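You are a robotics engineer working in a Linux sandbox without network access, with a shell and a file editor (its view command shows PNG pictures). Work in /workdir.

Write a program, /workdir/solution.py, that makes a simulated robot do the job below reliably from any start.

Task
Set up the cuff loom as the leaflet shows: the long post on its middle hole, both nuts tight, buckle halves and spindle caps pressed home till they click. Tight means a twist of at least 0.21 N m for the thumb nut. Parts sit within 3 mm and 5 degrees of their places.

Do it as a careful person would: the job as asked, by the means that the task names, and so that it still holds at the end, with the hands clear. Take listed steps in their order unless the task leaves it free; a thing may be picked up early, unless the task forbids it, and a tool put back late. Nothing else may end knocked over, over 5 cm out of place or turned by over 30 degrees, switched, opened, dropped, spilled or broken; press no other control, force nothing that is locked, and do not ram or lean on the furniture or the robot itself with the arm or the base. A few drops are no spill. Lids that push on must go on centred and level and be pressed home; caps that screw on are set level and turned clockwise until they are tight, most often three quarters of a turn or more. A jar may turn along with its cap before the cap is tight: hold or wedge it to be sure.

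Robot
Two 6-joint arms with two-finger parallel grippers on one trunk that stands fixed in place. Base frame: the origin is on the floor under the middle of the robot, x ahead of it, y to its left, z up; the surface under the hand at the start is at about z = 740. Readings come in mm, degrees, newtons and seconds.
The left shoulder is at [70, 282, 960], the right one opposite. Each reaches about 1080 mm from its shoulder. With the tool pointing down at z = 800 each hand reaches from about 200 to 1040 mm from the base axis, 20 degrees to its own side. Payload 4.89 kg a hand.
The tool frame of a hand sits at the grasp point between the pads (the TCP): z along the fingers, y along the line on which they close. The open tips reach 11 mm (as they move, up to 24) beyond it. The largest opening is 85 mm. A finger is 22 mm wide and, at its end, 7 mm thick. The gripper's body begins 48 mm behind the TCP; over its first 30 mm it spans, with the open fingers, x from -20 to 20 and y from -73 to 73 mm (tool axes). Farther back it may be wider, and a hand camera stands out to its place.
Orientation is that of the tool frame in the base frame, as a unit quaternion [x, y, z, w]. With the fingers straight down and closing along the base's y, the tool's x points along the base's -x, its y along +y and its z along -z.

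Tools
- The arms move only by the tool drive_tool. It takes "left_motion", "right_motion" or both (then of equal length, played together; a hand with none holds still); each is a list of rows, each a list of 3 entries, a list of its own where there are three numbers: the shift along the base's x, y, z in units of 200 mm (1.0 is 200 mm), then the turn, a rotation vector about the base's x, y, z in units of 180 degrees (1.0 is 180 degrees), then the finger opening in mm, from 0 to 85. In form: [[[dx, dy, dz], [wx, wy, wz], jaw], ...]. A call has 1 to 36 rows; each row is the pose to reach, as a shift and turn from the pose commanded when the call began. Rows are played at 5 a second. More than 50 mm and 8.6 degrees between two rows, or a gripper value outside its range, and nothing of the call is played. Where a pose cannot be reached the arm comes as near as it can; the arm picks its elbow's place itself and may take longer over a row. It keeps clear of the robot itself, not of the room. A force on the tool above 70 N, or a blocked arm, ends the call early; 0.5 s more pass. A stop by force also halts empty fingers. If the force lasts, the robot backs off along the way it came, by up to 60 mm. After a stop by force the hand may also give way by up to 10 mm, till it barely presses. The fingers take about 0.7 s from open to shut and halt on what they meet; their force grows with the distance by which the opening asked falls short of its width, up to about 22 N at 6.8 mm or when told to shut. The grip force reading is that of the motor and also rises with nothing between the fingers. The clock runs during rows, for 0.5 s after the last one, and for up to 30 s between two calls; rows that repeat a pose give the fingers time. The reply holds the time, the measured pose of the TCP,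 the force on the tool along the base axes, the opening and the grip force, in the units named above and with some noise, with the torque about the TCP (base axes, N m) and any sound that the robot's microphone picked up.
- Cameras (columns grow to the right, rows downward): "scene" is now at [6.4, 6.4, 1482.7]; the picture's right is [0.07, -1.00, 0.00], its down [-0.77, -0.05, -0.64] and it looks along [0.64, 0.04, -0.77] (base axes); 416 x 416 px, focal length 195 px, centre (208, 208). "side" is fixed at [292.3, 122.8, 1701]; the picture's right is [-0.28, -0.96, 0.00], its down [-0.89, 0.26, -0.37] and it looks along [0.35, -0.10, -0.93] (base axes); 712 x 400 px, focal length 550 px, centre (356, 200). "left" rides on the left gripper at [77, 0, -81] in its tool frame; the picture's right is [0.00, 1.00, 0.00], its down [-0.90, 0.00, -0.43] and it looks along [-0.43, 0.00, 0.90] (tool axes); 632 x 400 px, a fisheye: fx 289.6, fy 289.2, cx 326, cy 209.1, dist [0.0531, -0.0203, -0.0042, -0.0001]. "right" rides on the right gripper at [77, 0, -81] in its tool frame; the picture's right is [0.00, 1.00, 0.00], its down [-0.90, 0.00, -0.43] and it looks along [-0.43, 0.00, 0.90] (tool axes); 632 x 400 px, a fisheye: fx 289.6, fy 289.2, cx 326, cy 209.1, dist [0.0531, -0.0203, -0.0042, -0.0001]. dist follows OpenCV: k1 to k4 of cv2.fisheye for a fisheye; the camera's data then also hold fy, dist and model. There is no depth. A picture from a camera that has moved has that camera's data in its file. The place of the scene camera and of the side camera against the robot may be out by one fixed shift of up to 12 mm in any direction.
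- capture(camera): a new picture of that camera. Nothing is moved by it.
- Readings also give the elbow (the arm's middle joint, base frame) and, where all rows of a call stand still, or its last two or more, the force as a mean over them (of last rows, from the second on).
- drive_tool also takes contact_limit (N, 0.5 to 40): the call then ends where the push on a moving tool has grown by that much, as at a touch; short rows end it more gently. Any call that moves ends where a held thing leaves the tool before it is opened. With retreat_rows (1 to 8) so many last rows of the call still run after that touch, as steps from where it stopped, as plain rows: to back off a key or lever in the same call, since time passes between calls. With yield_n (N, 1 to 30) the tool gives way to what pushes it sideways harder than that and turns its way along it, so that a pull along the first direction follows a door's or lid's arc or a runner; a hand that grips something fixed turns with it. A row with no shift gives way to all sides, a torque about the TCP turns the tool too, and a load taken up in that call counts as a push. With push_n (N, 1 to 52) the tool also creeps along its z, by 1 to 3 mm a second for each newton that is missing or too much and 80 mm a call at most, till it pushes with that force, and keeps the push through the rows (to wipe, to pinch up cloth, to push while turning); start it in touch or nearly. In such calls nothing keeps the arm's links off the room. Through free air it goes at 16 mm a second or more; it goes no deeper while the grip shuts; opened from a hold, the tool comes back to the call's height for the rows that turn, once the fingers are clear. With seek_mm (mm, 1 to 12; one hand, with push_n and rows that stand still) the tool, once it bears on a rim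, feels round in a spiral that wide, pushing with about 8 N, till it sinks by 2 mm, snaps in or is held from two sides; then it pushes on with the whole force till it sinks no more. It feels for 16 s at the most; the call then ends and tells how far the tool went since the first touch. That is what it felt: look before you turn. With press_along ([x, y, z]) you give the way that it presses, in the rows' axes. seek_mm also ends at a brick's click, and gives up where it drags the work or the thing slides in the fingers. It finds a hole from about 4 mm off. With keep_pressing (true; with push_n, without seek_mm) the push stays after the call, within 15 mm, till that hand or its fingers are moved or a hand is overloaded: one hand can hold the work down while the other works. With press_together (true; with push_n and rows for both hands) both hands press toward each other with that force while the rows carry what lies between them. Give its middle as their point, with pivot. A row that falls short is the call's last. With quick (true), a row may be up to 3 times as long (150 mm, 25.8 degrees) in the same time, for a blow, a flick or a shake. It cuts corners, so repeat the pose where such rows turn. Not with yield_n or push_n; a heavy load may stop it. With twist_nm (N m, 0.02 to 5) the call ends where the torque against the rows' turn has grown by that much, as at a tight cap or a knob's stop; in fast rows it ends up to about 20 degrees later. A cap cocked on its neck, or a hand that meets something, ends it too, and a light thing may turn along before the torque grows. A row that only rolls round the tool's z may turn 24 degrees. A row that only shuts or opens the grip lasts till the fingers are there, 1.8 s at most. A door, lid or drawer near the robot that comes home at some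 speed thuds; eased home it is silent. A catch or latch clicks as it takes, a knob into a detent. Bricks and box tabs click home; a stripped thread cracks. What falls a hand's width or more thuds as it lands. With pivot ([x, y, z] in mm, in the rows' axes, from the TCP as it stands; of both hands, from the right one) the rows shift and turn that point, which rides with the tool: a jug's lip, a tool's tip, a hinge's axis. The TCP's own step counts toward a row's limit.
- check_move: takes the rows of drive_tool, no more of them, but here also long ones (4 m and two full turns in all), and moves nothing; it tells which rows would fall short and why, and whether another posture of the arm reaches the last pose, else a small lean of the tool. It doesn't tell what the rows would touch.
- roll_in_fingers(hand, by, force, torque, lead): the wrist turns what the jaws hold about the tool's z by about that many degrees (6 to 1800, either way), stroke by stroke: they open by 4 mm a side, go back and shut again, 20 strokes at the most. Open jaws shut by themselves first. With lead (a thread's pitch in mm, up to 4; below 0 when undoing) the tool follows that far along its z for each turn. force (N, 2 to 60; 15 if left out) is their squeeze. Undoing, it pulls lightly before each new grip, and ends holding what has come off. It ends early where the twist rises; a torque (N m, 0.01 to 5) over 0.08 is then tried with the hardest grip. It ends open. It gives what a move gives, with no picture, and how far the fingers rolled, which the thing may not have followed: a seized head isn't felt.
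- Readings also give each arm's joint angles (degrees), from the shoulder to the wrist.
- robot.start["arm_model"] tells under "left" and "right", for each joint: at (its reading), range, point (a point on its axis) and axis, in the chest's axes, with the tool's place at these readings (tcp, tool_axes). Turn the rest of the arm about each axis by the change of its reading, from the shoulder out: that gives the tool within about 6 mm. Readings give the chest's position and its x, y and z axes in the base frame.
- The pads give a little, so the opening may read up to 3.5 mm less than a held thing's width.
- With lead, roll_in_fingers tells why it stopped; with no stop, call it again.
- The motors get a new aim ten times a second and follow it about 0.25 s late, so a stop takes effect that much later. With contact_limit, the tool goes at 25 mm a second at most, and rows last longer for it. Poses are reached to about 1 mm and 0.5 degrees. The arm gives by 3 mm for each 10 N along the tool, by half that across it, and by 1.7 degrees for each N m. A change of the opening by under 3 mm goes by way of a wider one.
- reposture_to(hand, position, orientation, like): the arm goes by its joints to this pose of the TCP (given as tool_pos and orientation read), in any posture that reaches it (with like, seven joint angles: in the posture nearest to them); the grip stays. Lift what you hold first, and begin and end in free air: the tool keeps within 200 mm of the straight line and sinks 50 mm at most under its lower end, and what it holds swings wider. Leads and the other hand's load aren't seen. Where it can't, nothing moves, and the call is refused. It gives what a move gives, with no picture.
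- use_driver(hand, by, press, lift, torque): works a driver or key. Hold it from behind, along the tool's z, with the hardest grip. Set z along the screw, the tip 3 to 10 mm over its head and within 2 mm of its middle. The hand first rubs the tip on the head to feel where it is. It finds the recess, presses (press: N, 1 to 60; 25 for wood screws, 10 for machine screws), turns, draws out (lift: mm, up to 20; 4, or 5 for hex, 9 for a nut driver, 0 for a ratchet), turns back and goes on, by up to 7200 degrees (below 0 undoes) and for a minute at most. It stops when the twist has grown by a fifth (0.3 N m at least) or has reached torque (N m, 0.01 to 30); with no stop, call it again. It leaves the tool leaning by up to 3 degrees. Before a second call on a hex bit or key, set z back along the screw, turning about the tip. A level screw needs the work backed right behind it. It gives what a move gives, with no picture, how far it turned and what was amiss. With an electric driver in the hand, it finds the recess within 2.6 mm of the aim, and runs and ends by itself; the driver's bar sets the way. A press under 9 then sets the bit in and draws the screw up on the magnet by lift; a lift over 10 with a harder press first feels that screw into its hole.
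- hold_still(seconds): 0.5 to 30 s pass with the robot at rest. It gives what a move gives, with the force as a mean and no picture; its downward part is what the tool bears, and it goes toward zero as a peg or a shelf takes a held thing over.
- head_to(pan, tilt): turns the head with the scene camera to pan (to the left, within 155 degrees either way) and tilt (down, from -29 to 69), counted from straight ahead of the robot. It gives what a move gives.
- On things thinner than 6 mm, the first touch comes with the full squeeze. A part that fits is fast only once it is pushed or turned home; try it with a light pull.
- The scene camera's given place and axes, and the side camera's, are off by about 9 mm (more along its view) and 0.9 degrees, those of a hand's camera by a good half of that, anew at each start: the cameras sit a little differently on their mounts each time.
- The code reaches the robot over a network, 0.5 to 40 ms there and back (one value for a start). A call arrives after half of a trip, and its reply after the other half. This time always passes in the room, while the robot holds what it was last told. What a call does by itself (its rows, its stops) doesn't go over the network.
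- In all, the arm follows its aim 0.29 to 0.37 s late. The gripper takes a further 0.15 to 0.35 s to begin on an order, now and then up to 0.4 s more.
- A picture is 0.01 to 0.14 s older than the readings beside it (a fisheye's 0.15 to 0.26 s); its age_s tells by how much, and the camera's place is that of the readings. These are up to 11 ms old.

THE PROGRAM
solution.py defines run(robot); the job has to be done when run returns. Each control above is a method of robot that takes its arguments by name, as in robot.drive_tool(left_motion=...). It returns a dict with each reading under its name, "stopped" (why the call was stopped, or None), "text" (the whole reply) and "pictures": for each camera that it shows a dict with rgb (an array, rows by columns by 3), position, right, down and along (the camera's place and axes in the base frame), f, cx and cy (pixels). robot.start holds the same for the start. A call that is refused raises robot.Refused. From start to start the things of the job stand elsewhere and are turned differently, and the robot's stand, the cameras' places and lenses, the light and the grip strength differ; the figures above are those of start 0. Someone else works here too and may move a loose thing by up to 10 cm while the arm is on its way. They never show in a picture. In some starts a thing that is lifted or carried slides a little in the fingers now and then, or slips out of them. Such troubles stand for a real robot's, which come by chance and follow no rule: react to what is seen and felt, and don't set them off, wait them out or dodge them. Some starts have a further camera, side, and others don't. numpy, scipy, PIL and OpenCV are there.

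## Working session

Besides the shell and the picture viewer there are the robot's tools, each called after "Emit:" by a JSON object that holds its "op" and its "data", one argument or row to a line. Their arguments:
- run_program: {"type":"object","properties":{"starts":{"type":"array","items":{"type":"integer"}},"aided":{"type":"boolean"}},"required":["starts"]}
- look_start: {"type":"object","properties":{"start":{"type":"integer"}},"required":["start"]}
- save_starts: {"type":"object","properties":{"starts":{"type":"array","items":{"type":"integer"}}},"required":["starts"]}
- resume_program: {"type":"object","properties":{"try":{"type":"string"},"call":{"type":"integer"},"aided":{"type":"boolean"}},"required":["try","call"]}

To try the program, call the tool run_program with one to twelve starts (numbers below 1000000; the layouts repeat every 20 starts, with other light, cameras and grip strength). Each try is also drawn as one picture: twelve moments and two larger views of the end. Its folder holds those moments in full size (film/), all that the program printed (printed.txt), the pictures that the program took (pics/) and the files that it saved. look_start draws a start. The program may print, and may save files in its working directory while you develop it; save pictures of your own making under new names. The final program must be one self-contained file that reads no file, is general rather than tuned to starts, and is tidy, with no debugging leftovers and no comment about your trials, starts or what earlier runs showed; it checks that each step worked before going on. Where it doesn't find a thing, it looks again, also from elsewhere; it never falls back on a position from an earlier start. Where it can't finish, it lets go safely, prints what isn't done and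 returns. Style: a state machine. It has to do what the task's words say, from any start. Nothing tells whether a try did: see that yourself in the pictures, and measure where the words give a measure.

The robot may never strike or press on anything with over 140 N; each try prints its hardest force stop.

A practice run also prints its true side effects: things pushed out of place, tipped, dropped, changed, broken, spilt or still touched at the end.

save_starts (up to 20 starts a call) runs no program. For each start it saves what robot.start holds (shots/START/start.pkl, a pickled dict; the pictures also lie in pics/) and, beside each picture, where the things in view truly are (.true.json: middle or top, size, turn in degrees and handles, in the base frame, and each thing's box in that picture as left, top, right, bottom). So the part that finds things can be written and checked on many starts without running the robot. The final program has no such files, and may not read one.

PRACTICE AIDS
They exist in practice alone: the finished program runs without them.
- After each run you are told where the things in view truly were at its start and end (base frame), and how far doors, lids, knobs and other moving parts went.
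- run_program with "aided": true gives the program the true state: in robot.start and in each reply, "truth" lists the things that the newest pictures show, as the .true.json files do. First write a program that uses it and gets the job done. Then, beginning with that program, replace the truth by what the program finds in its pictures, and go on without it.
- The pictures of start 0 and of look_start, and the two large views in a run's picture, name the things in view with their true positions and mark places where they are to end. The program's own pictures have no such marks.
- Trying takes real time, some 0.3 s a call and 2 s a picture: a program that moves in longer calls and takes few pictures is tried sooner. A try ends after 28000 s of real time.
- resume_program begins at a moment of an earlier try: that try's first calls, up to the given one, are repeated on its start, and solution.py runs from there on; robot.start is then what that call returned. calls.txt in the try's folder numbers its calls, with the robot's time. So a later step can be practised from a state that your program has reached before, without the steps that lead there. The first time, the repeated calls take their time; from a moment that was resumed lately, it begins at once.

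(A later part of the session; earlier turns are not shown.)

```bash
cd /workdir; cat src/a_head.py src/b_geom.py src/c_shape.py src/c_shape2.py src/c_shape3.py
```

```text
"""Sets up the cuff loom: posts, thumb nuts, buckle halves, spindles, bobbins and caps.

Things are found by colour in the hand cameras' pictures and measured by fitting the edges of
their shapes. A state machine takes the leaflet's steps in order, checks each and repeats what
didn't work. Lengths are in mm, angles in degrees, forces in N.
"""
import cv2
import numpy as np
from scipy.spatial.transform import Rotation


# ----------------------------------------------------------------------------- poses

UP = np.array([0.0, 0.0, 1.0])


def unit(v):
    v = np.asarray(v, float)
    return v / np.maximum(np.linalg.norm(v, axis=-1, keepdims=True), 1e-12)


def wrap(angle, period=360.0):
    return (angle + period / 2) % period - period / 2


def turn(vector):
    """Rotation matrix of a rotation vector in degrees."""
    return cv2.Rodrigues(np.radians(np.asarray(vector, float)))[0]


def turn_vector(matrix):
    return Rotation.from_matrix(matrix).as_rotvec(degrees=True)


def heading(vector):
    return float(np.degrees(np.arctan2(vector[1], vector[0])))


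class Pose:
    """A rigid frame: rotation R and origin p."""

    def __init__(self, R=None, p=(0, 0, 0)):
        self.R = np.eye(3) if R is None else np.array(R, float)
        self.p = np.array(p, float)

    @staticmethod
    def flat(x, y, z, yaw=0.0):
        return Pose(turn([0, 0, yaw]), (x, y, z))

    def __matmul__(self, other):
        return Pose(self.R @ other.R, self.R @ other.p + self.p)

    def __call__(self, points):
        return np.asarray(points, float) @ self.R.T + self.p

    def inv(self):
        return Pose(self.R.T, -self.R.T @ self.p)

    def shifted(self, shift):
        return Pose(self.R, self.p + shift)

    @property
    def yaw(self):
        return heading(self.R[:, 0])

    @property
    def tilt(self):
        return float(np.degrees(np.arccos(np.clip(self.R[2, 2], -1, 1))))



def pointing_down(point, yaw):
    """The tool pose with the fingers straight down and its x (the camera's side) toward yaw."""
    return Pose(turn([0, 0, yaw]) @ np.diag([1.0, -1.0, -1.0]), point)


class Unknown:
    """A pose that a fit may move, by about `spread` along and about the axes of `frame`."""

    def __init__(self, pose, spread, frame=None):
        self.pose, self.frame = pose, frame or Pose(p=pose.p)
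        self.local, self.spread = self.frame.inv() @ pose, np.array(spread, float)
        self.free, self.values = np.flatnonzero(self.spread), np.zeros(6)

    def moved(self, step):
        values = self.values + step
        return self.frame @ Pose(turn(values[3:]), values[:3]) @ self.local

    def move(self, step):
        self.pose, self.values = self.moved(step), self.values + step

# ----------------------------------------------------------------------------- shapes

# For each material, the mix of red, green and blue in which it stands out from grey things.
CONTRAST = {
    "red": (1.0, -0.5, -0.5), "blue": (-0.9, 0.0, 0.9), "brass": (0.5, 0.5, -1.0),
    "orange": (0.9, 0.0, -0.9), "green": (-0.3, 1.0, -0.7), "wood": (1.0, 0.0, -1.0),
    "black": (-0.33, -0.33, -0.33), "metal": (0.0, 0.0, 0.0),
}
MATERIALS = list(CONTRAST)
MIX = np.array([CONTRAST[m] for m in MATERIALS] + [(0.0, 0.0, 0.0)])
METAL = MATERIALS.index("metal")


def circle(x, y, z, radius, sides=24):
    a = np.arange(sides) * 2 * np.pi / sides
    return np.c_[x + radius * np.cos(a), y + radius * np.sin(a), np.full(sides, z)]


class Shape:
    """A thing made of convex solids, with points along its edges and the faces beside them."""

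    def __init__(self, spacing=2.0, rounding=0.0):
        self.spacing, self.rounding = spacing, rounding
        self.solids = []
        self.samples = []

    def solid(self, lower, upper, material, smooth=False, edges=True):
        """The convex solid between two rings of corners."""
        lower, upper = np.array(lower, float), np.array(upper, float)
        middle = (lower.mean(0) + upper.mean(0)) / 2
        lower_next, upper_next = np.roll(lower, -1, 0), np.roll(upper, -1, 0)
        normals = [np.cross(upper_next - lower, upper - lower_next)]
        for ring in (lower, upper):
            normals.append(np.cross(ring - ring[0], np.roll(ring, -1, 0) - ring[0]).sum(0)[None])
        normals = unit(np.vstack(normals))
        anchors = np.vstack([lower, lower[:1], upper[:1]])
        normals *= np.sign(((anchors - middle) * normals).sum(1))[:, None]
        self.solids.append((normals, (normals * anchors).sum(1), MATERIALS.index(material),
                            np.vstack([lower, upper])))
        for i in range(len(lower) if edges else 0):
            self.edge(lower[i], lower_next[i], normals[i], normals[-2], material)
            self.edge(upper[i], upper_next[i], normals[i], normals[-1], material)
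            self.edge(lower[i], upper[i], normals[i], normals[(i - 1) % len(lower)], material, smooth)
        return self

    def edge(self, a, b, face, other_face, material, smooth=False, hole=False):
        count = max(1, int(np.linalg.norm(b - a) / self.spacing + 0.123))
        for t in (np.arange(count) + 0.5) / count:
            self.samples.append([*(a + t * (b - a)), *unit(b - a), *face, *other_face,
                                 MATERIALS.index(material), smooth, hole])

    def box(self, x0, x1, y0, y1, z0, z1, material, edges=True):
        corners = [(x0, y0), (x1, y0), (x1, y1), (x0, y1)]
        return self.solid([(*c, z0) for c in corners], [(*c, z1) for c in corners], material,
                          edges=edges)

    def wedge(self, back, front, material):
        """A taper along x between two rectangles, each (x, y0, y1, z0, z1)."""
        rings = [[(x, y0, z0), (x, y1, z0), (x, y1, z1), (x, y0, z1)]
                 for x, y0, y1, z0, z1 in (back, front)]
        return self.solid(*rings, material)

    def round(self, x, y, z0, z1, radius, material, top_radius=None, sides=24, edges=True):
        grow = 2 / (1 + np.cos(np.pi / sides))
        return self.solid(circle(x, y, z0, radius * grow, sides),
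                          circle(x, y, z1, (top_radius or radius) * grow, sides),
                          material, smooth=True, edges=edges)

    def hole(self, x, y, z, radius, material, facing=1.0):
        """The rim of a hole in a level face."""
        rim = circle(x, y, z, radius * 1.009, 24)
        for a, b in zip(rim, np.roll(rim, -1, 0)):
            self.edge(a, b, facing * UP, unit(np.array([x, y, z]) - (a + b) / 2), material, hole=True)
        return self

    def done(self):
        table = np.array(self.samples, float).reshape(-1, 15)
        self.points, self.tangents = table[:, 0:3], table[:, 3:6]
        self.faces = table[:, 6:12].reshape(-1, 2, 3)
        self.material = table[:, 12].astype(int)
        self.smooth, self.is_hole = table[:, 13] > 0, table[:, 14] > 0
        self.corners = np.vstack([s[3] for s in self.solids])
        self.starts = np.cumsum([0] + [len(s[3]) for s in self.solids])
        self.middles = np.array([s[3].mean(0) for s in self.solids])
        self.middle = (self.corners.min(0) + self.corners.max(0)) / 2
        self.radius = np.linalg.norm(self.corners - self.middle, axis=1).max()
        return self

    def rounded(self, index, rays):
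        """Where these points of the outline show along these rays, the edges being rounded."""
        faces, side = self.faces[index], unit(np.cross(rays, self.tangents[index]))
        inward = faces.sum(1) / (1 + faces.prod(1).sum(1))[:, None]
        side *= np.sign((side * inward).sum(1))[:, None]
        outline = (np.einsum("nfk,nk->nf", faces, rays).prod(1) < 0) & ~self.is_hole[index]
        return self.points[index] + self.rounding * (side - inward) * outline[:, None]

    def cast(self, origin, rays):
        """How far each ray goes till it meets the shape, and the material there (-1: none)."""
        depth, material = np.full(len(rays), np.inf), np.full(len(rays), -1)
        to_middle = self.middle - origin
        near = np.flatnonzero(to_middle @ to_middle - (rays @ to_middle) ** 2 <= self.radius ** 2)
        for normals, offsets, kind, _ in self.solids if len(near) else ():
            slope = rays[near] @ normals.T
            slope[np.abs(slope) < 1e-9] = 1e-9
            t = (offsets - normals @ origin) / slope
            enter = np.where(slope < 0, t, -np.inf).max(1)
            leave = np.where(slope > 0, t, np.inf).min(1)
            hit = (enter < leave) & (enter > 0) & (enter < depth[near])
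            depth[near[hit]], material[near[hit]] = enter[hit], kind
        return depth, material

# ----------------------------------------------------------------------------- the kit

BED_TOP, STUD_TOP, FOOT, BUCKLE_BASE, BUCKLE = 18.0, 42.0, 8.0, 48.5, 12.6
STUDS = {"short": -185.0, "long": 165.0}
TAB_HOLES = {"orange": (-45.0, 75.0), "green": (45.0, 75.0)}


def bed_shape():
    """The origin is under the long plate's middle; x runs to the long post, y to the tab."""
    shape = Shape(5.0).box(-219.5, 219.5, -41.8, 41.8, 0, 17.7, "metal")
    shape.box(-69.9, 69.9, 41.8, 104.9, 0, 17.7, "metal")
    for side in (1, -1):
        shape.box(-215, 215, side * 21, side * 25, 17.7, 21.8, "metal")
    shape.spacing = 1.5
    for x, y in TAB_HOLES.values():
        shape.hole(x, y, BED_TOP, 4.2, "metal")
    for x in STUDS.values():
        shape.round(x, 0, BED_TOP, STUD_TOP, 3.7, "metal", sides=16)
    return shape.done()


def add_prongs(shape, x, z, material):
    low, high, tip = z - 3.6, z + 3.6, (z - 2.05, z + 2.05)
    shape.box(x, x + 20, -2.4, 2.4, low, high, material)
    shape.wedge((x + 20, -2.4, 2.4, low, high), (x + 24.3, -1.35, 1.35, *tip), material)
    for side in (1, -1):
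        shape.box(x, x + 10.5, side * 9.7, side * 12.6, low, high, material)
        shape.box(x + 10.5, x + 15.5, side * 9.7, side * 13.8, low, high, material)
        shape.wedge((x + 15.5, side * 9.7, side * 13.8, low, high),
                    (x + 23.4, side * 8.1, side * 10.3, *tip), material)
    return shape


def add_socket(shape, x, z, material):
    top = z + BUCKLE
    shape.box(x - 8.4, x, -16.7, 16.7, z, top, material)
    shape.box(x - 31.4, x - 26.2, -16.7, 16.7, z, top, material)
    shape.box(x - 26.2, x - 8.4, -11.4, 11.4, z + 0.4, z + 2, material)
    return shape.box(x - 26.2, x - 8.4, -11.4, 11.4, top - 2, top - 0.4, material)


def add_loop(shape, x):
    for side in (1, -1):
        shape.box(x - 9.6, x, side * 13.3, side * 16.7, 3.3, 9.5, "red")
    return shape.box(x - 13.8, x - 9.6, -16.7, 16.7, 3.3, 9.5, "red")


def post_shape(foot_length, holes):
    """The origin is under the tower's middle; x is the way that the buckle faces."""
    shape = Shape(1.5, 1.1).box(-foot_length, 8.5, -20, 20, 0, FOOT, "blue")
    shape.box(-8.5, 8.5, -20, 20, FOOT, BUCKLE_BASE, "blue")
    for x in holes:
        shape.hole(x, 0, FOOT, 4.7, "blue")
    return shape


def long_post_shape():
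    shape = post_shape(96.3, (-44.2, -64.3, -84.4))
    shape.box(-9.3, 10.3, -16.7, 16.7, BUCKLE_BASE, BUCKLE_BASE + BUCKLE, "black")
    return add_prongs(shape, 10.3, BUCKLE_BASE + BUCKLE / 2, "black").done()


def short_post_shape():
    return add_socket(post_shape(55.95, (-44.0,)), 22.7, BUCKLE_BASE, "black").done()


def tongue_shape():
    shape = Shape(1.5, 0.7).box(-11.4, 0, -16.6, 16.6, 0, BUCKLE, "red")
    return add_loop(add_prongs(shape, 0, BUCKLE / 2, "red"), -11.4).done()


def socket_shape():
    return add_loop(add_socket(Shape(1.5, 0.7), 0, 0, "red"), -31.5).done()


def nut_shape():
    shape = Shape(1.5, 0.7).round(0, 0, 5, 15, 14.6, "brass").round(0, 0, 0, 5, 7.7, "brass")
    return shape.hole(0, 0, 15, 4.2, "brass").hole(0, 0, 0, 4.2, "brass", -1).done()


def spindle_shape():
    shape = Shape(1.5).round(0, 0, 0, 14, 4, "metal", sides=16).round(0, 0, 14, 18, 9, "metal")
    shape.round(0, 0, 18, 73.8, 3.9, "metal", sides=16)
    return shape.round(0, 0, 73.8, 75, 3.9, "metal", 2.8, sides=16).done()


def bobbin_shape(colour):
    shape = Shape(2.0, 0.6).round(0, 0, 3.2, 40.8, 22.4, colour)
    shape.round(0, 0, 0, 3.2, 26, colour, sides=48).round(0, 0, 40.8, 44, 26, colour, sides=48)
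    return shape.hole(0, 0, 44, 4.45, colour).hole(0, 0, 0, 4.45, colour, -1).done()


def cap_shape():
    return Shape(1.5, 0.4).round(0, 0, 0, 13.5, 9.85, "black").round(0, 0, 13.5, 17.8, 9.85, "black", 6.1).done()


def block_shape():
    """The wooden block in which the spindles are kept."""
    return Shape(2.0).box(-49.7, 49.7, -19.7, 19.7, 0, 15.7, "wood").done()
class Kind:
    """A sort of part. It is gripped across its y, the finger tips at `grip` (its x and z)."""

    def __init__(self, name, shape, material, size, width=0.0, grip=(0, 0), is_round=False):
        self.name, self.shape, self.material, self.size = name, shape, material, size
        self.width, self.opening, self.grip, self.is_round = width, width + 16, grip, is_round
        self.height = shape.corners[:, 2].max()

    def grasp(self, yaw):
        """The tool's pose in the part's frame."""
        return pointing_down((self.grip[0], 0, self.grip[1] + tip_reach(self.width)), yaw)


class Thing:
    def __init__(self, kind, pose):
        self.kind, self.pose = kind, pose

    @property
    def middle(self):
        return self.pose(self.kind.shape.middle)

    @property
    def body(self):
        return self.kind.shape, self.pose


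BED = bed_shape()
SHORT_POST = Kind("short post", short_post_shape(), "blue", 50, 40, (0, 19.3))
LONG_POST = Kind("long post", long_post_shape(), "blue", 62, 40, (0, 19.3))
NUT = Kind("thumb nut", nut_shape(), "brass", 27, 29.5, (0, 7), True)
TONGUE = Kind("buckle tongue", tongue_shape(), "red", 33, 34, (-13, 2))
SOCKET = Kind("buckle socket", socket_shape(), "red", 36, 34, (-31, 2))
SPINDLE = Kind("spindle", spindle_shape(), "metal", 26, 8, (0, 53), True)
ORANGE = Kind("orange bobbin", bobbin_shape("orange"), "orange", 54, 52, (0, 30), True)
GREEN = Kind("green bobbin", bobbin_shape("green"), "green", 54, 52, (0, 30), True)
CAP = Kind("spindle cap", cap_shape(), "black", 20, 20, (0, 4), True)
BLOCK = Kind("spindle block", block_shape(), "wood", 62)
IN_BLOCK = [Pose(p=(x, 0, 4)) for x in (-26, 26)]
```

```bash
cd /workdir; cat src/d_view.py src/d_view2.py src/d_view3.py
```

```text
# ----------------------------------------------------------------------------- pictures

MOUNT = Pose(turn([0, -25.42, 0]) @ turn([0, 0, 90]), (77.0, 0.0, -81.0))
MOUNT_SPREAD = (4, 4, 6, 0.6, 0.6, 0.6)

# Lowest hue, highest hue and least saturation of each coloured material.
TINTS = {"red": (-25, 7, 0.33), "orange": (7, 27, 0.42), "wood": (22, 43, 0.25),
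         "brass": (36, 66, 0.42), "green": (85, 140, 0.18), "blue": (200, 240, 0.40)}


def tip_reach(opening):
    """How far the finger tips stand beyond the TCP."""
    return float(np.sqrt(57.49 ** 2 - (opening / 2 - 5.7) ** 2) - 33.0)


def gripper_shape(opening):
    """Rough bodies of both fingers in the tool frame, to know what they hide."""
    shape, tip = Shape(), tip_reach(opening)
    for side in (1, -1):
        for half, inner, outer, back, front in ((11.8, -0.6, 8.5, -38, 0), (9, 7, 14.5, -45, -2),
                                                (20.5, -2, 16, -80, -35), (15, 12, 36, -80, -41),
                                                (15, 30, 50, -90, -55)):
            shape.box(-half, half, side * (opening / 2 + inner), side * (opening / 2 + outer),
                      tip + back, tip + front, "black", edges=False)
    return shape.box(-21, 21, -40, 40, -80, -38, "black", edges=False).done()


class View:
    """One picture of a hand camera. `mount` is that camera's place on the tool, an Unknown."""

    def __init__(self, picture, tool, opening, mount):
        self.rgb = np.asarray(picture["rgb"])
        self.tool, self.mount = tool, mount
        self.focal = np.array([picture["f"], picture.get("fy", picture["f"])], float)
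        self.centre = np.array([picture["cx"], picture["cy"]], float)
        self.dist = np.array(picture["dist"], float)
        self.gripper = gripper_shape(opening)
        self.colour = self.balanced()
        self.masks = {}

    def balanced(self):
        """The picture scaled so that the grey of the table has no tint and a value of 160."""
        image = self.rgb.astype(np.float32)
        pixels = image[::4, ::4].reshape(-1, 3)
        light = pixels.mean(1)
        grey = pixels[(light > 70) & (light < 235) & (np.ptp(pixels, axis=1) < 0.25 * light)]
        if len(grey) < 100:
            return image
        tint = np.median(grey / grey.mean(1, keepdims=True), axis=0)
        return image * (160.0 / np.median(grey.mean(1)) / tint).astype(np.float32)

    @property
    def camera(self):
        return self.tool @ self.mount.pose

    def bend(self, angle):
        square, k = angle * angle, self.dist
        return 1 + square * (k[0] + square * (k[1] + square * (k[2] + square * k[3])))

    def pixels(self, local):
        """Pixels of points given in the camera's frame."""
        across = np.maximum(np.hypot(local[..., 0], local[..., 1]), 1e-9)
        angle = np.minimum(np.arctan2(across, local[..., 2]), 1.5)
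        scale = angle * self.bend(angle) / across
        return local[..., :2] * scale[..., None] * self.focal + self.centre

    def project(self, points):
        return self.pixels(self.camera.inv()(points))

    def rays(self, pixels):
        """Directions in the base frame along which pixels look."""
        flat = (np.asarray(pixels, float) - self.centre) / self.focal
        across = np.maximum(np.linalg.norm(flat, axis=-1), 1e-9)
        angle = across
        for _ in range(5):
            angle = across / self.bend(angle)
        local = np.concatenate([flat * (np.sin(angle) / across)[..., None],
                                np.cos(angle)[..., None]], -1)
        return local @ self.camera.R.T

    def on_level(self, pixels, z):
        rays, origin = self.rays(pixels), self.camera.p
        return origin + rays * ((z - origin[2]) / np.minimum(rays[..., 2], -1e-3))[..., None]

    def inside(self, pixels, margin=3):
        rows, columns = self.rgb.shape[:2]
        return ((pixels[..., 0] > margin) & (pixels[..., 0] < columns - 1 - margin)
                & (pixels[..., 1] > margin) & (pixels[..., 1] < rows - 1 - margin)
                & (np.linalg.norm((pixels - self.centre) / self.focal, axis=-1) < 1.04))

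    def sample(self, image, pixels, interpolation=cv2.INTER_LINEAR):
        pixels = pixels.astype(np.float32)
        return cv2.remap(image, pixels[..., 0], pixels[..., 1], interpolation)

    def cast(self, shape, pose, rays):
        return shape.cast(pose.inv()(self.camera.p), rays @ pose.R)

    def hidden(self, rays, depth, others=()):
        """Whether the fingers or other things stand before what lies so far along the rays."""
        covered = np.zeros(len(rays), bool)
        for shape, pose in ((self.gripper, self.tool), *others):
            covered |= self.cast(shape, pose, rays)[0] < depth
        return covered

    def mask(self, name):
        """The pixels of a material, of the bare "table", or all that are "clear" of the hand."""
        if name not in self.masks:
            self.masks[name] = self.clear() if name == "clear" else self.coloured(name)
        return self.masks[name]

    def clear(self):
        rows, columns = self.rgb.shape[:2]
        grid = np.stack(np.meshgrid(np.arange(1.5, columns, 4), np.arange(1.5, rows, 4)), -1)
        covered = self.hidden(self.rays(grid).reshape(-1, 3), np.inf).reshape(grid.shape[:2])
        clear = (self.inside(grid) & ~covered).astype(np.float32)
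        return cv2.resize(clear, (columns, rows)) > 0.8

    def coloured(self, name):
        hue, saturation, value = cv2.split(cv2.cvtColor(self.colour, cv2.COLOR_RGB2HSV))
        if name in TINTS:
            low, high, least = TINTS[name]
            found = ((hue - low) % 360 < high - low) & (saturation > least) & (value > 35)
        else:
            small = np.where(self.mask("clear"), np.minimum(value, 255), 160)[::4, ::4]
            around = cv2.resize(cv2.medianBlur(small.astype(np.uint8), 41), value.shape[::-1])
            if name == "black":
                found = (value < np.minimum(0.66 * around, 105)) & (saturation < 0.4)
            else:
                rough = cv2.morphologyEx(cv2.blur(value, (2, 2)), cv2.MORPH_GRADIENT, np.ones((3, 3)))
                found = (saturation < 0.12) & (rough < 16) & (value > 85) & (value < 205)
        return found & self.mask("clear")

    def drawn(self, shape, pose, material, corner, size):
        """Where a shape shows a material, within a window of the picture."""
        eye = pose.inv()(self.camera.p)
        corners = np.round((self.project(pose(shape.corners)) - corner) * 8).astype(np.int32)
        image = np.zeros(size[::-1], np.uint8)
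        for i in np.argsort(-np.linalg.norm(shape.middles - eye, axis=1)):
            outline = cv2.convexHull(corners[shape.starts[i]:shape.starts[i + 1]])
            cv2.fillConvexPoly(image, outline, 1 if shape.solids[i][2] == material else 2, shift=3)
        return image

    def overlap(self, shape, pose, material, others=()):
        """How well a shape at a pose covers a material's patch.

        Gives the pixels in both, the pixels in either, and the pixel shift that would centre it.
        """
        scale = self.focal[0] / np.linalg.norm(pose(shape.middle) - self.camera.p)
        outline, margin = self.project(pose(shape.corners)), int(2 + 8 * scale)
        low = np.maximum(outline.min(0).astype(int) - margin, 0)
        high = np.minimum(outline.max(0).astype(int) + margin, self.rgb.shape[1::-1])
        if (high - low < 3).any():
            return 0, 0, np.zeros(2)
        window = np.s_[low[1]:high[1], low[0]:high[0]]
        image = self.drawn(shape, pose, MATERIALS.index(material), low, high - low)
        clear = self.mask("clear")[window] & (image != 2)
        for other in others:
            clear &= self.drawn(*other, -1, low, high - low) == 0
        model = (image == 1) & clear
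        near = cv2.dilate(model.astype(np.uint8), np.ones((2 * margin + 1,) * 2)) > 0
        patch = self.mask(material)[window] & clear & near
        if model.sum() < 0.3 * (image == 1).sum() or not model.any():
            return 0, 0, np.zeros(2)
        shift = np.argwhere(patch).mean(0) - np.argwhere(model).mean(0) if patch.any() else np.zeros(2)
        return int((model & patch).sum()), int((model | patch).sum()), shift[::-1]
# ----------------------------------------------------------------------------- edge fitting

class Edges:
    """The edges of a shape that a view should show, and where the picture has them."""

    def __init__(self, view, shape, pose, reach, others=()):
        self.view = view
        pixels = view.project(pose(shape.points))
        eye = pose.inv()(view.camera.p)
        distance = np.linalg.norm(shape.points - eye, axis=1)
        rays = (shape.points - eye) / distance[:, None]
        facing = np.einsum("nfk,nk->nf", shape.faces, rays) < 0
        outline = facing[:, 0] != facing[:, 1]
        crease = facing.all(1) & ~shape.smooth & (shape.material == METAL)
        keep = np.where(shape.is_hole, facing[:, 0], outline | crease) & view.inside(pixels)
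        index = np.flatnonzero(keep)
        index = index[shape.cast(eye, rays[index])[0] > distance[index] - 0.25]

        along = view.project(pose(shape.points[index] + 0.1 * shape.tangents[index])) - pixels[index]
        normal = unit(along)[:, ::-1] * (1, -1)
        outward = view.project(pose(shape.points[index] + 0.1 * shape.faces[index].sum(1)))
        normal *= np.where(((outward - pixels[index]) * normal).sum(1) < 0, -1, 1)[:, None]
        sides = [view.rays(pixels[index] + step * normal) for step in (-1.5, 2.0)]
        inner, outer = (view.cast(shape, pose, side)[1] for side in sides)
        own, is_hole = shape.material[index], shape.is_hole[index]
        plain = is_hole | ((own == METAL) & ((outer == METAL) | (outer < 0)))
        keep = (plain | ((inner == own) & (outer != own))) & (np.linalg.norm(along, axis=1) > 0.03)
        for side, beyond in zip(sides, (0, 30)):
            keep &= ~view.hidden(side, distance[index] + beyond, others)

        self.points, self.normal = shape.rounded(index[keep], rays[index[keep]]), normal[keep]
        self.search(view.project(pose(self.points)), (MIX[own] - MIX[outer])[keep], plain[keep], reach)

    def search(self, pixels, mix, plain, reach):
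        """Looks across each edge for the steepest change of the right kind."""
        self.found, self.weight = pixels, np.zeros(len(pixels))
        if not len(pixels):
            return
        steps = np.arange(-np.ceil(reach) - 1.5, np.ceil(reach) + 1.6, 0.5)
        line = pixels[:, None] + steps[None, :, None] * self.normal[:, None]
        beside = 0.8 * self.normal[:, None, ::-1] * (1, -1)
        profile = sum(self.view.sample(self.view.colour, line + k * beside, cv2.INTER_CUBIC)
                      for k in (-1, 0, 1)) / 3
        change = (profile[:, :-4] + profile[:, 1:-3] - profile[:, 3:-1] - profile[:, 4:]) / 2
        steep = np.where(plain[:, None], np.linalg.norm(change, axis=2) / 1.7,
                         np.einsum("nsc,nc->ns", change, mix))
        steps = steps[2:-2]
        peak = (steep[:, 1:-1] >= steep[:, :-2]) & (steep[:, 1:-1] > steep[:, 2:])
        merit = peak * np.maximum(steep[:, 1:-1], 0) * np.exp(-(steps[1:-1] / reach) ** 2)
        best, rows = merit.argmax(1) + 1, np.arange(len(pixels))
        before, top, after = (steep[rows, best + k] for k in (-1, 0, 1))
        offset = steps[best] + 0.25 * (before - after) / np.minimum(before - 2 * top + after, -1e-6)
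        good = (merit.max(1) > 0) & (top > 4)
        self.found = pixels + np.where(good, offset, 0)[:, None] * self.normal
        self.weight = np.where(good, np.minimum(top / 20, 1), 0)

    def misses(self, pose, mount):
        """Pixels by which the edges of the shape at this pose miss those found."""
        local = ((self.view.tool @ mount).inv() @ pose)(self.points)
        return ((self.view.pixels(local) - self.found) * self.normal).sum(1)


def solve(sightings, unknowns, reach):
    """Moves the unknowns (things' poses, cameras' mounts) so that edges meet those found.

    `sightings` pairs Edges with the Unknown of their thing. Gives the share of edges that meet.
    """
    columns = [(unknown, i) for unknown in unknowns for i in unknown.free]
    weight = np.concatenate([edges.weight for edges, _ in sightings])
    if (weight > 0).sum() < 8:
        return 0.0
    miss, slopes = [], []
    for edges, thing in sightings:
        mount = edges.view.mount
        miss.append(edges.misses(thing.pose, mount.pose))
        slopes.append(np.zeros((len(edges.weight), len(columns))))
        for k, (unknown, i) in enumerate(columns):
            if unknown in (thing, mount):
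                poses = [u.moved(0.01 * np.eye(6)[i]) if u is unknown else u.pose for u in (thing, mount)]
                slopes[-1][:, k] = (edges.misses(*poses) - miss[-1]) * 100
    miss, slopes = np.concatenate(miss), np.vstack(slopes)
    prior = np.array([2.0 / unknown.spread[i] ** 2 for unknown, i in columns])
    values, step = np.array([unknown.values[i] for unknown, i in columns]), np.zeros(len(columns))
    for soft in np.array([1, 0.7, 0.5, 0.35, 0.25, 0.25]) * reach:
        weighted = slopes.T * weight / (1 + ((miss + slopes @ step) / soft) ** 2)
        step = -np.linalg.solve(weighted @ slopes + np.diag(prior), weighted @ miss + prior * values)
    for (unknown, i), amount in zip(columns, step):
        unknown.move(amount * np.eye(6)[i])
    return float(np.mean((np.abs(miss + slopes @ step) < 1.0) & (weight > 0)))


def fit(views, shape, pose, spread, reaches=(4, 2, 2), frame=None, others=()):
    """Moves a shape till its edges lie on the pictures'. Gives the pose and the share that do."""
    thing, share = Unknown(pose, spread, frame), 0.0
    for reach in reaches:
        share = solve([(Edges(view, shape, thing.pose, reach, others), thing) for view in views],
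                      [thing], reach)
    return thing.pose, share
# ----------------------------------------------------------------------------- finding things

TABLE = 740.0
ON_TABLE = (10, 10, 0, 0, 0, 10)
AREA = np.array([[200.0, -620.0], [1060.0, 620.0]])


def near(bodies, point, distance):
    return [(shape, pose) for shape, pose in bodies
            if np.linalg.norm(pose(shape.middle) - point) < distance + shape.radius]


def likeness(views, kind, pose, others=()):
    """The share of overlap between a part and its colour's patches, over all views."""
    both, either = np.array([v.overlap(kind.shape, pose, kind.material, others)[:2] for v in views]).T
    if not either.any():
        return 0.0
    return float(np.average(both / np.maximum(either, 1), weights=np.sqrt(either)))


def showing(views, point, distance=600.0):
    """The views that have a point in their frame, not too far off."""
    return [view for view in views if view.inside(view.project(point))
            and np.linalg.norm(point - view.camera.p) < distance]


def patches(view, kind):
    """Where things of a part's colour and about its size may lie."""
    mask = cv2.morphologyEx(view.mask(kind.material).astype(np.uint8), cv2.MORPH_CLOSE, np.ones((3, 3)))
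    _, _, stats, middles = cv2.connectedComponentsWithStats(mask)
    spots = view.on_level(middles[1:], TABLE + 10)
    width = np.sqrt(stats[1:, 4]) * np.linalg.norm(spots - view.camera.p, axis=1) / view.focal[0]
    keep = ((stats[1:, 4] > 25) & (width > 0.35 * kind.size) & (width < 1.7 * kind.size)
            & (spots[:, :2] > AREA[0]).all(1) & (spots[:, :2] < AREA[1]).all(1))
    return list(spots[keep])


def centred(view, kind, pose, others=()):
    """Shifts a part along the table onto its colour's patch."""
    for _ in range(2):
        middle = pose(kind.shape.middle)
        shift = view.overlap(kind.shape, pose, kind.material, others)[2]
        pose = pose.shifted(view.on_level(view.project(middle) + shift, middle[2]) - middle)
    return pose


def guesses(view, kind, spot, rests, others=()):
    """The ways in which a part may lie at a spot, likeliest first, as (likeness, pose)."""
    found, others = [], near(others, spot, 150)
    for rest in rests:
        for yaw in (0,) if kind.is_round and abs(rest.R[2, 2]) > 0.99 else range(0, 360, 15):
            pose = Pose.flat(0, 0, TABLE, yaw) @ rest
            middle = pose(kind.shape.middle)
            pose = pose.shifted(view.on_level(view.project(spot), middle[2]) - middle)
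            pose = centred(view, kind, pose, others)
            found.append((likeness([view], kind, pose, others), pose))
    return sorted(found, key=lambda guess: -guess[0])


def settle(views, kind, pose, others=(), spread=ON_TABLE, reaches=(4, 2, 2), frame=None):
    """Fits a part that lies about at a pose. Gives its merit (0 to 1) and its pose."""
    if kind.is_round and abs(pose.R[2, 2]) > 0.9:
        spread = (*spread[:5], 0)
    frame, others = frame or Pose(p=pose(kind.shape.middle)), near(others, pose.p, 150)
    pose, share = fit(views, kind.shape, pose, spread, reaches, frame, others)
    if kind.material == "metal":
        return share, pose
    return 0.7 * likeness(views, kind, pose, others) + 0.3 * share, pose


def candidates(views, kinds, others=(), rests=lambda kind, spot: [Pose()], calibrated=True):
    """All places where the views may show parts of one colour, best first, as (merit, thing).

    Once the cameras are calibrated, all views that have the place in frame must agree on its pose.
    """
    spots = [(np.linalg.norm(spot - view.camera.p), spot, view) for view in views
             for spot in patches(view, kinds[0])]
    found = []
    for _, spot, view in sorted(spots, key=lambda entry: entry[0]):
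        if any(merit > 0.75 and np.linalg.norm(thing.middle - spot) < thing.kind.size
               for merit, thing in found):
            continue
        for kind in kinds:
            for alike, pose in guesses(view, kind, spot, rests(kind, spot), others)[:3]:
                if alike < 0.45:
                    break
                merit, pose = settle([view], kind, pose, others)
                seeing = showing(views, pose(kind.shape.middle)) or [view]
                if not calibrated:
                    merit = (merit + np.mean([likeness([v], kind, centred(v, kind, pose)) or 0.5
                                              for v in seeing])) / 2
                elif merit > 0.45 and len(seeing) > 1:
                    merit, pose = settle(seeing, kind, pose, others)
                found.append((merit, Thing(kind, pose)))
    return ranked(found)


def ranked(found):
    """The best of each group of candidates that claim the same place, best first."""
    best = []
    for merit, thing in sorted(found, key=lambda entry: -entry[0]):
        if all(np.linalg.norm(thing.middle - other.middle) > 0.4 * (thing.kind.size + other.kind.size)
               for _, other in best):
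            best.append((merit, thing))
    return best


def edge_map(views, low, high, z, step):
    """The directions of the edges that the views show on a level, as doubled-angle vectors."""
    x, y = np.meshgrid(*(np.arange(low[k], high[k], step / 2) for k in (0, 1)))
    grid = np.stack([x, y, np.full_like(x, z)], -1)
    total, count = np.zeros(x.shape, np.complex64), np.zeros(x.shape, np.float32)
    for view in views:
        pixels = view.project(grid)
        grey = cv2.GaussianBlur(view.sample(view.colour.mean(2), pixels), (0, 0), 0.8)
        slope = (cv2.Sobel(grey, -1, 1, 0) + 1j * cv2.Sobel(grey, -1, 0, 1)) / 8
        seen = cv2.erode(view.sample(view.mask("clear").astype(np.float32), pixels), np.ones((5, 5)))
        seen *= (350 / np.linalg.norm(grid - view.camera.p, axis=2)) ** 3
        total += seen * slope ** 2 / (np.abs(slope) ** 2 + 20)
        count += seen
    total /= count + 0.2
    return cv2.GaussianBlur(np.dstack([total.real, total.imag]), (0, 0), 2.0)[::2, ::2]


def match_outline(edges, low, step, points, tangents, yaws):
    """Slides an outline over an edge map. Gives its best place for each yaw, best first."""
    half, best = int(np.linalg.norm(points[:, :2], axis=1).max() / step) + 2, []
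    edges = cv2.copyMakeBorder(edges, half, half, half, half, cv2.BORDER_CONSTANT)
    for yaw in yaws:
        frame = Pose.flat(0, 0, 0, yaw)
        cells = np.round(frame(points)[:, :2] / step).astype(int) + half
        along = frame(tangents)
        across = -(along[:, 0] + 1j * along[:, 1]) ** 2
        outline = np.zeros((2 * half + 1, 2 * half + 1, 2), np.float32)
        outline[cells[:, 1], cells[:, 0]] = np.c_[across.real, across.imag]
        _, score, _, cell = cv2.minMaxLoc(cv2.matchTemplate(edges, outline, cv2.TM_CCORR))
        best.append((score / np.linalg.norm(outline, axis=2).sum(),
                     Pose.flat(*(low + step * np.array(cell)), TABLE, yaw)))
    return sorted(best, key=lambda entry: -entry[0])


def find_bed(views, others=(), step=3.0):
    """The bed's pose and the share of its edges that the views bear out."""
    top = (np.abs(BED.points[:, 2] - BED_TOP) < 5) & (BED.faces[:, :, 2].max(1) > 0.9) & ~BED.is_hole
    top &= np.hypot(np.abs(BED.points[:, 0] + 10) - 175, BED.points[:, 1]) > 6
    edges = edge_map(views, *AREA, TABLE + BED_TOP, step)
    pose = match_outline(edges, AREA[0], step, BED.points[top], BED.tangents[top], range(0, 360, 2))[0][1]
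    fits = [fit(views, BED, pose @ Pose.flat(0, 0, 0, flip), ON_TABLE, (5, 3, 2), others=others)
            for flip in (0, 180)]
    return max(fits, key=lambda entry: entry[1])


def calibrate(views, things):
    """Finds how the cameras sit on the hands, from things that stood still for all the views."""
    unknowns = {thing: Unknown(thing.pose, (20, 20, 0, 0, 0, 0 if thing.kind.is_round else 20))
                for thing in things}
    pairs, sightings = [], []
    for thing in things:
        for view in showing(views, thing.middle, 520):
            merit, pose = settle([view], thing.kind, centred(view, thing.kind, thing.pose))
            if merit > 0.7:
                pairs.append((view, thing))
                sightings.append((Edges(view, thing.kind.shape, pose, 2), unknowns[thing]))
    everything = [*unknowns.values(), *{id(view.mount): view.mount for view in views}.values()]
    for reach in (12, 3, 2, 2) if pairs else ():
        if reach == 2:
            sightings = [(Edges(view, *thing.body, reach, [t.body for t in things if t is not thing]),
                          unknowns[thing]) for view, thing in pairs]
        solve(sightings, everything, reach)
        for thing in things:
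            thing.pose = unknowns[thing].pose
    return [view for view, _ in pairs]
```

```bash
cd /workdir; cat src/e_arm.py src/f_bench.py src/g_jobs.py
```

```text
# ----------------------------------------------------------------------------- arms

WRIST_RANGE, REACH = 163.0, 905.0


class Fault(Exception):
    """Something didn't go as it should; the message says what."""


def clearance(tool, opening, points):
    """How near the points come to the hand as it goes in along its z."""
    local, tip, half = tool.inv()(points), tip_reach(opening), opening / 2
    x, y, z = local[:, 0], np.abs(local[:, 1]), local[:, 2]
    boxes = ((-11, 11, half, half + 14.5, tip + 3), (-20, 20, 0, min(half + 36, 73), tip - 35),
             (-20, 20, 0, min(half + 50, 73), tip - 55), (-45, 45, 0, 45, -78), (40, 105, 0, 35, -62))
    gaps = [np.linalg.norm(np.maximum(0, [np.maximum(x0 - x, x - x1), np.maximum(y0 - y, y - y1), z - front]),
                           axis=0) for x0, x1, y0, y1, front in boxes]
    return float(np.min(gaps, initial=100.0))


class Arm:
    """One arm with its camera: its last readings, the pose it was last told (aim), ways to move."""

    def __init__(self, robot, side):
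        self.robot, self.side = robot, side
        self.sign = 1.0 if side == "left" else -1.0
        self.shoulder = np.array([70.0, 282.0 * self.sign, 960.0])
        self.mount = Unknown(MOUNT, MOUNT_SPREAD, MOUNT)
        self.read(robot.start)
        self.jaw, self.held_width = min(self.width, 85.0), None

    def read(self, reply):
        def reading(name):
            return reply[f"{self.side}_{name}"]
        self.text, self.stopped = reply["text"], reply.get("stopped")
        self.pose = Pose(Rotation.from_quat(reading("orientation")).as_matrix(), reading("tool_pos"))
        self.force = np.array(reply.get(f"{self.side}_mean force", reading("force")), float)
        self.aim, self.width = self.pose, reading("width")

    def view(self, reply=None):
        reply = reply or self.robot.capture(camera=self.side)
        return View(reply["pictures"][self.side], self.pose, self.width, self.mount)

    def drive(self, steps, **options):
        """Plays (pose, opening) steps in as many calls as they need. Tells if one was stopped."""
        for first in range(0, len(steps), 36):
            part, force = steps[first:first + 36], self.force
            rows = [[((pose.p - self.aim.p) / 200).tolist(),
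                     (turn_vector(pose.R @ self.aim.R.T) / 180).tolist(), float(jaw)]
                    for pose, jaw in part]
            self.read(self.robot.drive_tool(**{f"{self.side}_motion": rows}, **options))
            self.jaw = part[-1][1]
            if self.held_width and self.width < self.held_width - 5:
                raise Fault("the part slipped out of the fingers")
            if "out of reach" in self.text:
                raise Fault(f"the {self.side} hand can't reach that far")
            if self.stopped:
                if not options:
                    raise Fault(f"the {self.side} hand was stopped: {self.stopped}")
                return True
        return False

    def wrist(self, pose):
        """About how far the last joint stands from its middle at this pose."""
        return wrap(heading(pose.R[:, 1]) - 90 - heading(pose.p - self.shoulder))

    def strain(self, pose, swing=0.0):
        """How awkward a pose is for this arm; infinite if it can't be taken."""
        stretch = np.hypot(pose.p[0] - 60, pose.p[1] - 420 * self.sign) / REACH
        wrist = (abs(self.wrist(pose)) + swing) / WRIST_RANGE
        if max(stretch, wrist) > 1:
            return np.inf
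        return 3 * stretch ** 6 + wrist ** 4 + max(0.0, -self.sign * pose.p[1] - 100) / 100

    def line(self, start, end, jaw, step=45.0, twist=8.0):
        """Steps along a straight line, turning the way that keeps the wrist within its range."""
        shift = end.p - start.p
        spin = (self.wrist(end) - self.wrist(start)
                + wrap(heading(end.p - self.shoulder) - heading(start.p - self.shoulder)))
        lean = turn_vector(start.R.T @ turn(-spin * UP) @ end.R)
        angle = abs(spin) + np.linalg.norm(lean)
        count = int(max(1, np.ceil(np.linalg.norm(shift) / step), np.ceil(angle / twist)))
        return [(Pose(turn(spin * t * UP) @ start.R @ turn(lean * t), start.p + shift * t), jaw)
                for t in np.arange(1, count + 1) / count]

    def move(self, *targets, jaw=None, step=45.0, twist=8.0, rest=1, **options):
        """Goes through poses, each with the step given or as (pose, its own step)."""
        jaw, steps, at = self.jaw if jaw is None else jaw, [], self.aim
        for target in targets:
            pose, length = target if isinstance(target, tuple) else (target, step)
            steps += self.line(at, pose, jaw, length, twist)
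            at = pose
        return self.drive(steps + steps[-1:] * rest, **options)

    def travel(self, goal, jaw=None):
        """Goes to a pose at the higher of both ends' levels, crossing and turning near the robot."""
        def corner(pose, x):
            point = np.array([x, pose.p[1], level])
            swing = heading(point - self.shoulder) - heading(pose.p - self.shoulder)
            return Pose(turn(swing * UP) @ pose.R, point)
        level, start = max(self.aim.p[2], goal.p[2]), self.aim
        x = min(start.p[0], goal.p[0])
        poses = [corner(start, start.p[0]), corner(start, x), corner(goal, x), corner(goal, goal.p[0]), goal]
        self.move(*poses, jaw=jaw, rest=2)

    def rise(self, height):
        self.move(self.aim.shifted(max(0.0, height - self.aim.p[2]) * UP), step=25)

    def grip(self, jaw):
        self.held_width = None
        self.drive([(self.aim, jaw)])

    def unload(self):
        """Backs away from what the tool presses on."""
        if np.linalg.norm(self.force) > 2.5:
            self.move(self.aim.shifted(self.force * (0.15, 0.15, 0.27)), step=2)

    def park(self):
        goal = pointing_down((430, 540 * self.sign, 1000), 180)
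        if np.linalg.norm(self.aim.p - goal.p) > 20:
            self.travel(goal)
# ----------------------------------------------------------------------------- the table

CLEAR = 840.0
GROUPS = ((SHORT_POST, LONG_POST), (ORANGE,), (GREEN,), (TONGUE, SOCKET), (NUT, NUT), (CAP, CAP))


class Bench:
    """What is known of the things on the table, and ways to look at them."""

    def __init__(self, arms):
        self.arms, self.bed, self.block = arms, None, None
        self.loose, self.mounted = [], []

    def bodies(self, without=None):
        things = [thing for thing in (*self.loose, *self.mounted, self.block) if thing]
        return [thing.body for thing in things if thing is not without]

    def obstacles(self, without=None):
        return np.vstack([pose(shape.points) for shape, pose in [(BED, self.bed), *self.bodies(without)]])

    def move_bed(self, pose):
        for thing in self.mounted:
            thing.pose = pose @ self.bed.inv() @ thing.pose
        self.bed = pose

    def use(self, arm):
        """Makes room for an arm."""
        for other in self.arms:
            if other is not arm:
                other.park()

    def overview(self, x=600.0):
        """Pictures of the whole table from high up."""
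        views = []
        for arm in self.arms:
            self.use(arm)
            for y in (150, 440):
                arm.travel(pointing_down((x, y * arm.sign, 1030), 90 * arm.sign), jaw=85)
                views.append(arm.view())
        return views

    def circle(self, arm, thing):
        """Close pictures of a thing from three sides."""
        self.use(arm)
        views = []
        for yaw, z, back in ((180, 930, 60), (105, 860, 15), (255, 860, 15)):
            pose = pointing_down((*thing.middle[:2], z), yaw)
            arm.travel(pose.shifted(-back * pose.R[:, 0]))
            views.append(arm.view())
        return views

    def pick_out(self, views, groups, least, calibrated=True):
        """The best candidates for the parts of each group."""
        things = []
        for group in groups:
            wanted, others = list(group), self.bodies() + [thing.body for thing in things]
            kinds = list(dict.fromkeys(group))
            for merit, thing in candidates(views, kinds, others, calibrated=calibrated):
                if merit > least and thing.kind in wanted:
                    wanted.remove(thing.kind)
                    things.append(thing)
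        return things

    def survey(self, views):
        """Calibrates both cameras, and finds the bed and the parts."""
        self.loose, self.block = [], None
        views = views + self.overview()
        anchors, close = self.pick_out(views, GROUPS[:4], 0.62, calibrated=False), []
        if not anchors:
            raise Fault("none of the parts is in sight")
        for arm in self.arms[::-1]:
            anchor = min(anchors, key=lambda thing: np.hypot(*(thing.middle[:2] - (520, 200 * arm.sign)))
                         - 3 * thing.kind.height)
            close += self.circle(arm, anchor)
        views = views + close
        calibrate(views, anchors)
        things = self.pick_out(views, GROUPS, 0.66)
        seen = calibrate(views, things)
        if not all(view in seen for view in close):
            raise Fault("the close pictures don't show the parts that the overview did")
        self.loose = things
        self.bed, share = find_bed(views, self.bodies())
        if share < 0.6:
            raise Fault("the bed isn't in sight")
        self.find_spindles(views)

    def find_spindles(self, views):
        """The block is the wooden thing near the bed in which two spindles stand."""
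        best = 0.0
        for merit, block in candidates(views, [BLOCK], self.bodies()):
            seeing = showing(views, block.middle) or views
            fits = [settle(seeing, SPINDLE, block.pose @ place, self.bodies(), (1, 1, 0, 0, 0, 0), (3, 2))
                    for place in IN_BLOCK]
            merit += np.mean([share for share, _ in fits]) - np.linalg.norm(block.middle - self.bed.p) / 1000
            if merit > max(best, 0.9):
                best, self.block, spindles = merit, block, [Thing(SPINDLE, pose) for _, pose in fits]
        if best:
            self.loose += spindles

    def check_bed(self, views, others=()):
        """Measures the bed again where it was. Tells whether it's still there."""
        pose, share = fit(views, BED, self.bed, (1.5, 1.5, 0, 0, 0, 0.4), (5, 3, 2),
                          others=[*self.bodies(), *others])
        if share > 0.5:
            self.move_bed(pose)
        return share > 0.5
# ----------------------------------------------------------------------------- the leaflet

class Job:
    """One part to mount, at `place` on the part of the job `base`, or on the bed.

    It goes there along `way` (its own axes), may first touch `entry` before, and is pushed with
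    `force` at the most.
    """

    def __init__(self, name, kind, place, entry, force, base=None, way=(0, 0, -1), snaps=False):
        self.name, self.kind, self.place, self.base = name, kind, place, base
        self.entry, self.force, self.way, self.snaps = entry, force, np.array(way, float), snaps
        self.thing, self.faults = None, 0


def leaflet():
    """The jobs in the leaflet's order."""
    posts = [Job("short post", SHORT_POST, Pose.flat(STUDS["short"] + 44, 0, BED_TOP), 24, 4),
             Job("long post", LONG_POST, Pose.flat(STUDS["long"] - 64.3, 0, BED_TOP, 180), 24, 4)]
    nuts = [Job(f"nut of the {name} post", NUT, Pose.flat(x, 0, STUD_TOP - 9), 9, 4)
            for name, x in STUDS.items()]
    buckles = [Job(kind.name, kind, Pose.flat(x, 0, BUCKLE_BASE, 180), 25, 18, post, (1, 0, 0), True)
               for kind, x, post in ((TONGUE, 22.7, posts[0]), (SOCKET, 10.3, posts[1]))]
    spindles = [Job(f"spindle of the {name} bobbin", SPINDLE, Pose.flat(x, y, 4), 14, 4)
                for name, (x, y) in TAB_HOLES.items()]
    bobbins = [Job(kind.name, kind, Pose.flat(0, 0, 18), 57, 4, spindle)
               for kind, spindle in zip((ORANGE, GREEN), spindles)]
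    caps = [Job(f"cap of the {name} bobbin", CAP, Pose.flat(0, 0, 65), 10, 12, spindle, snaps=True)
            for name, spindle in zip(TAB_HOLES, spindles)]
    return posts + nuts + buckles + spindles + bobbins + caps


PROBES = [np.zeros(2)] + [radius * np.array([np.cos(a), np.sin(a)]) for radius, count in ((1.2, 6), (2.4, 9))
                          for a in np.arange(count) * 2.4]
SWING, TIGHT = 45.0, 0.32
```

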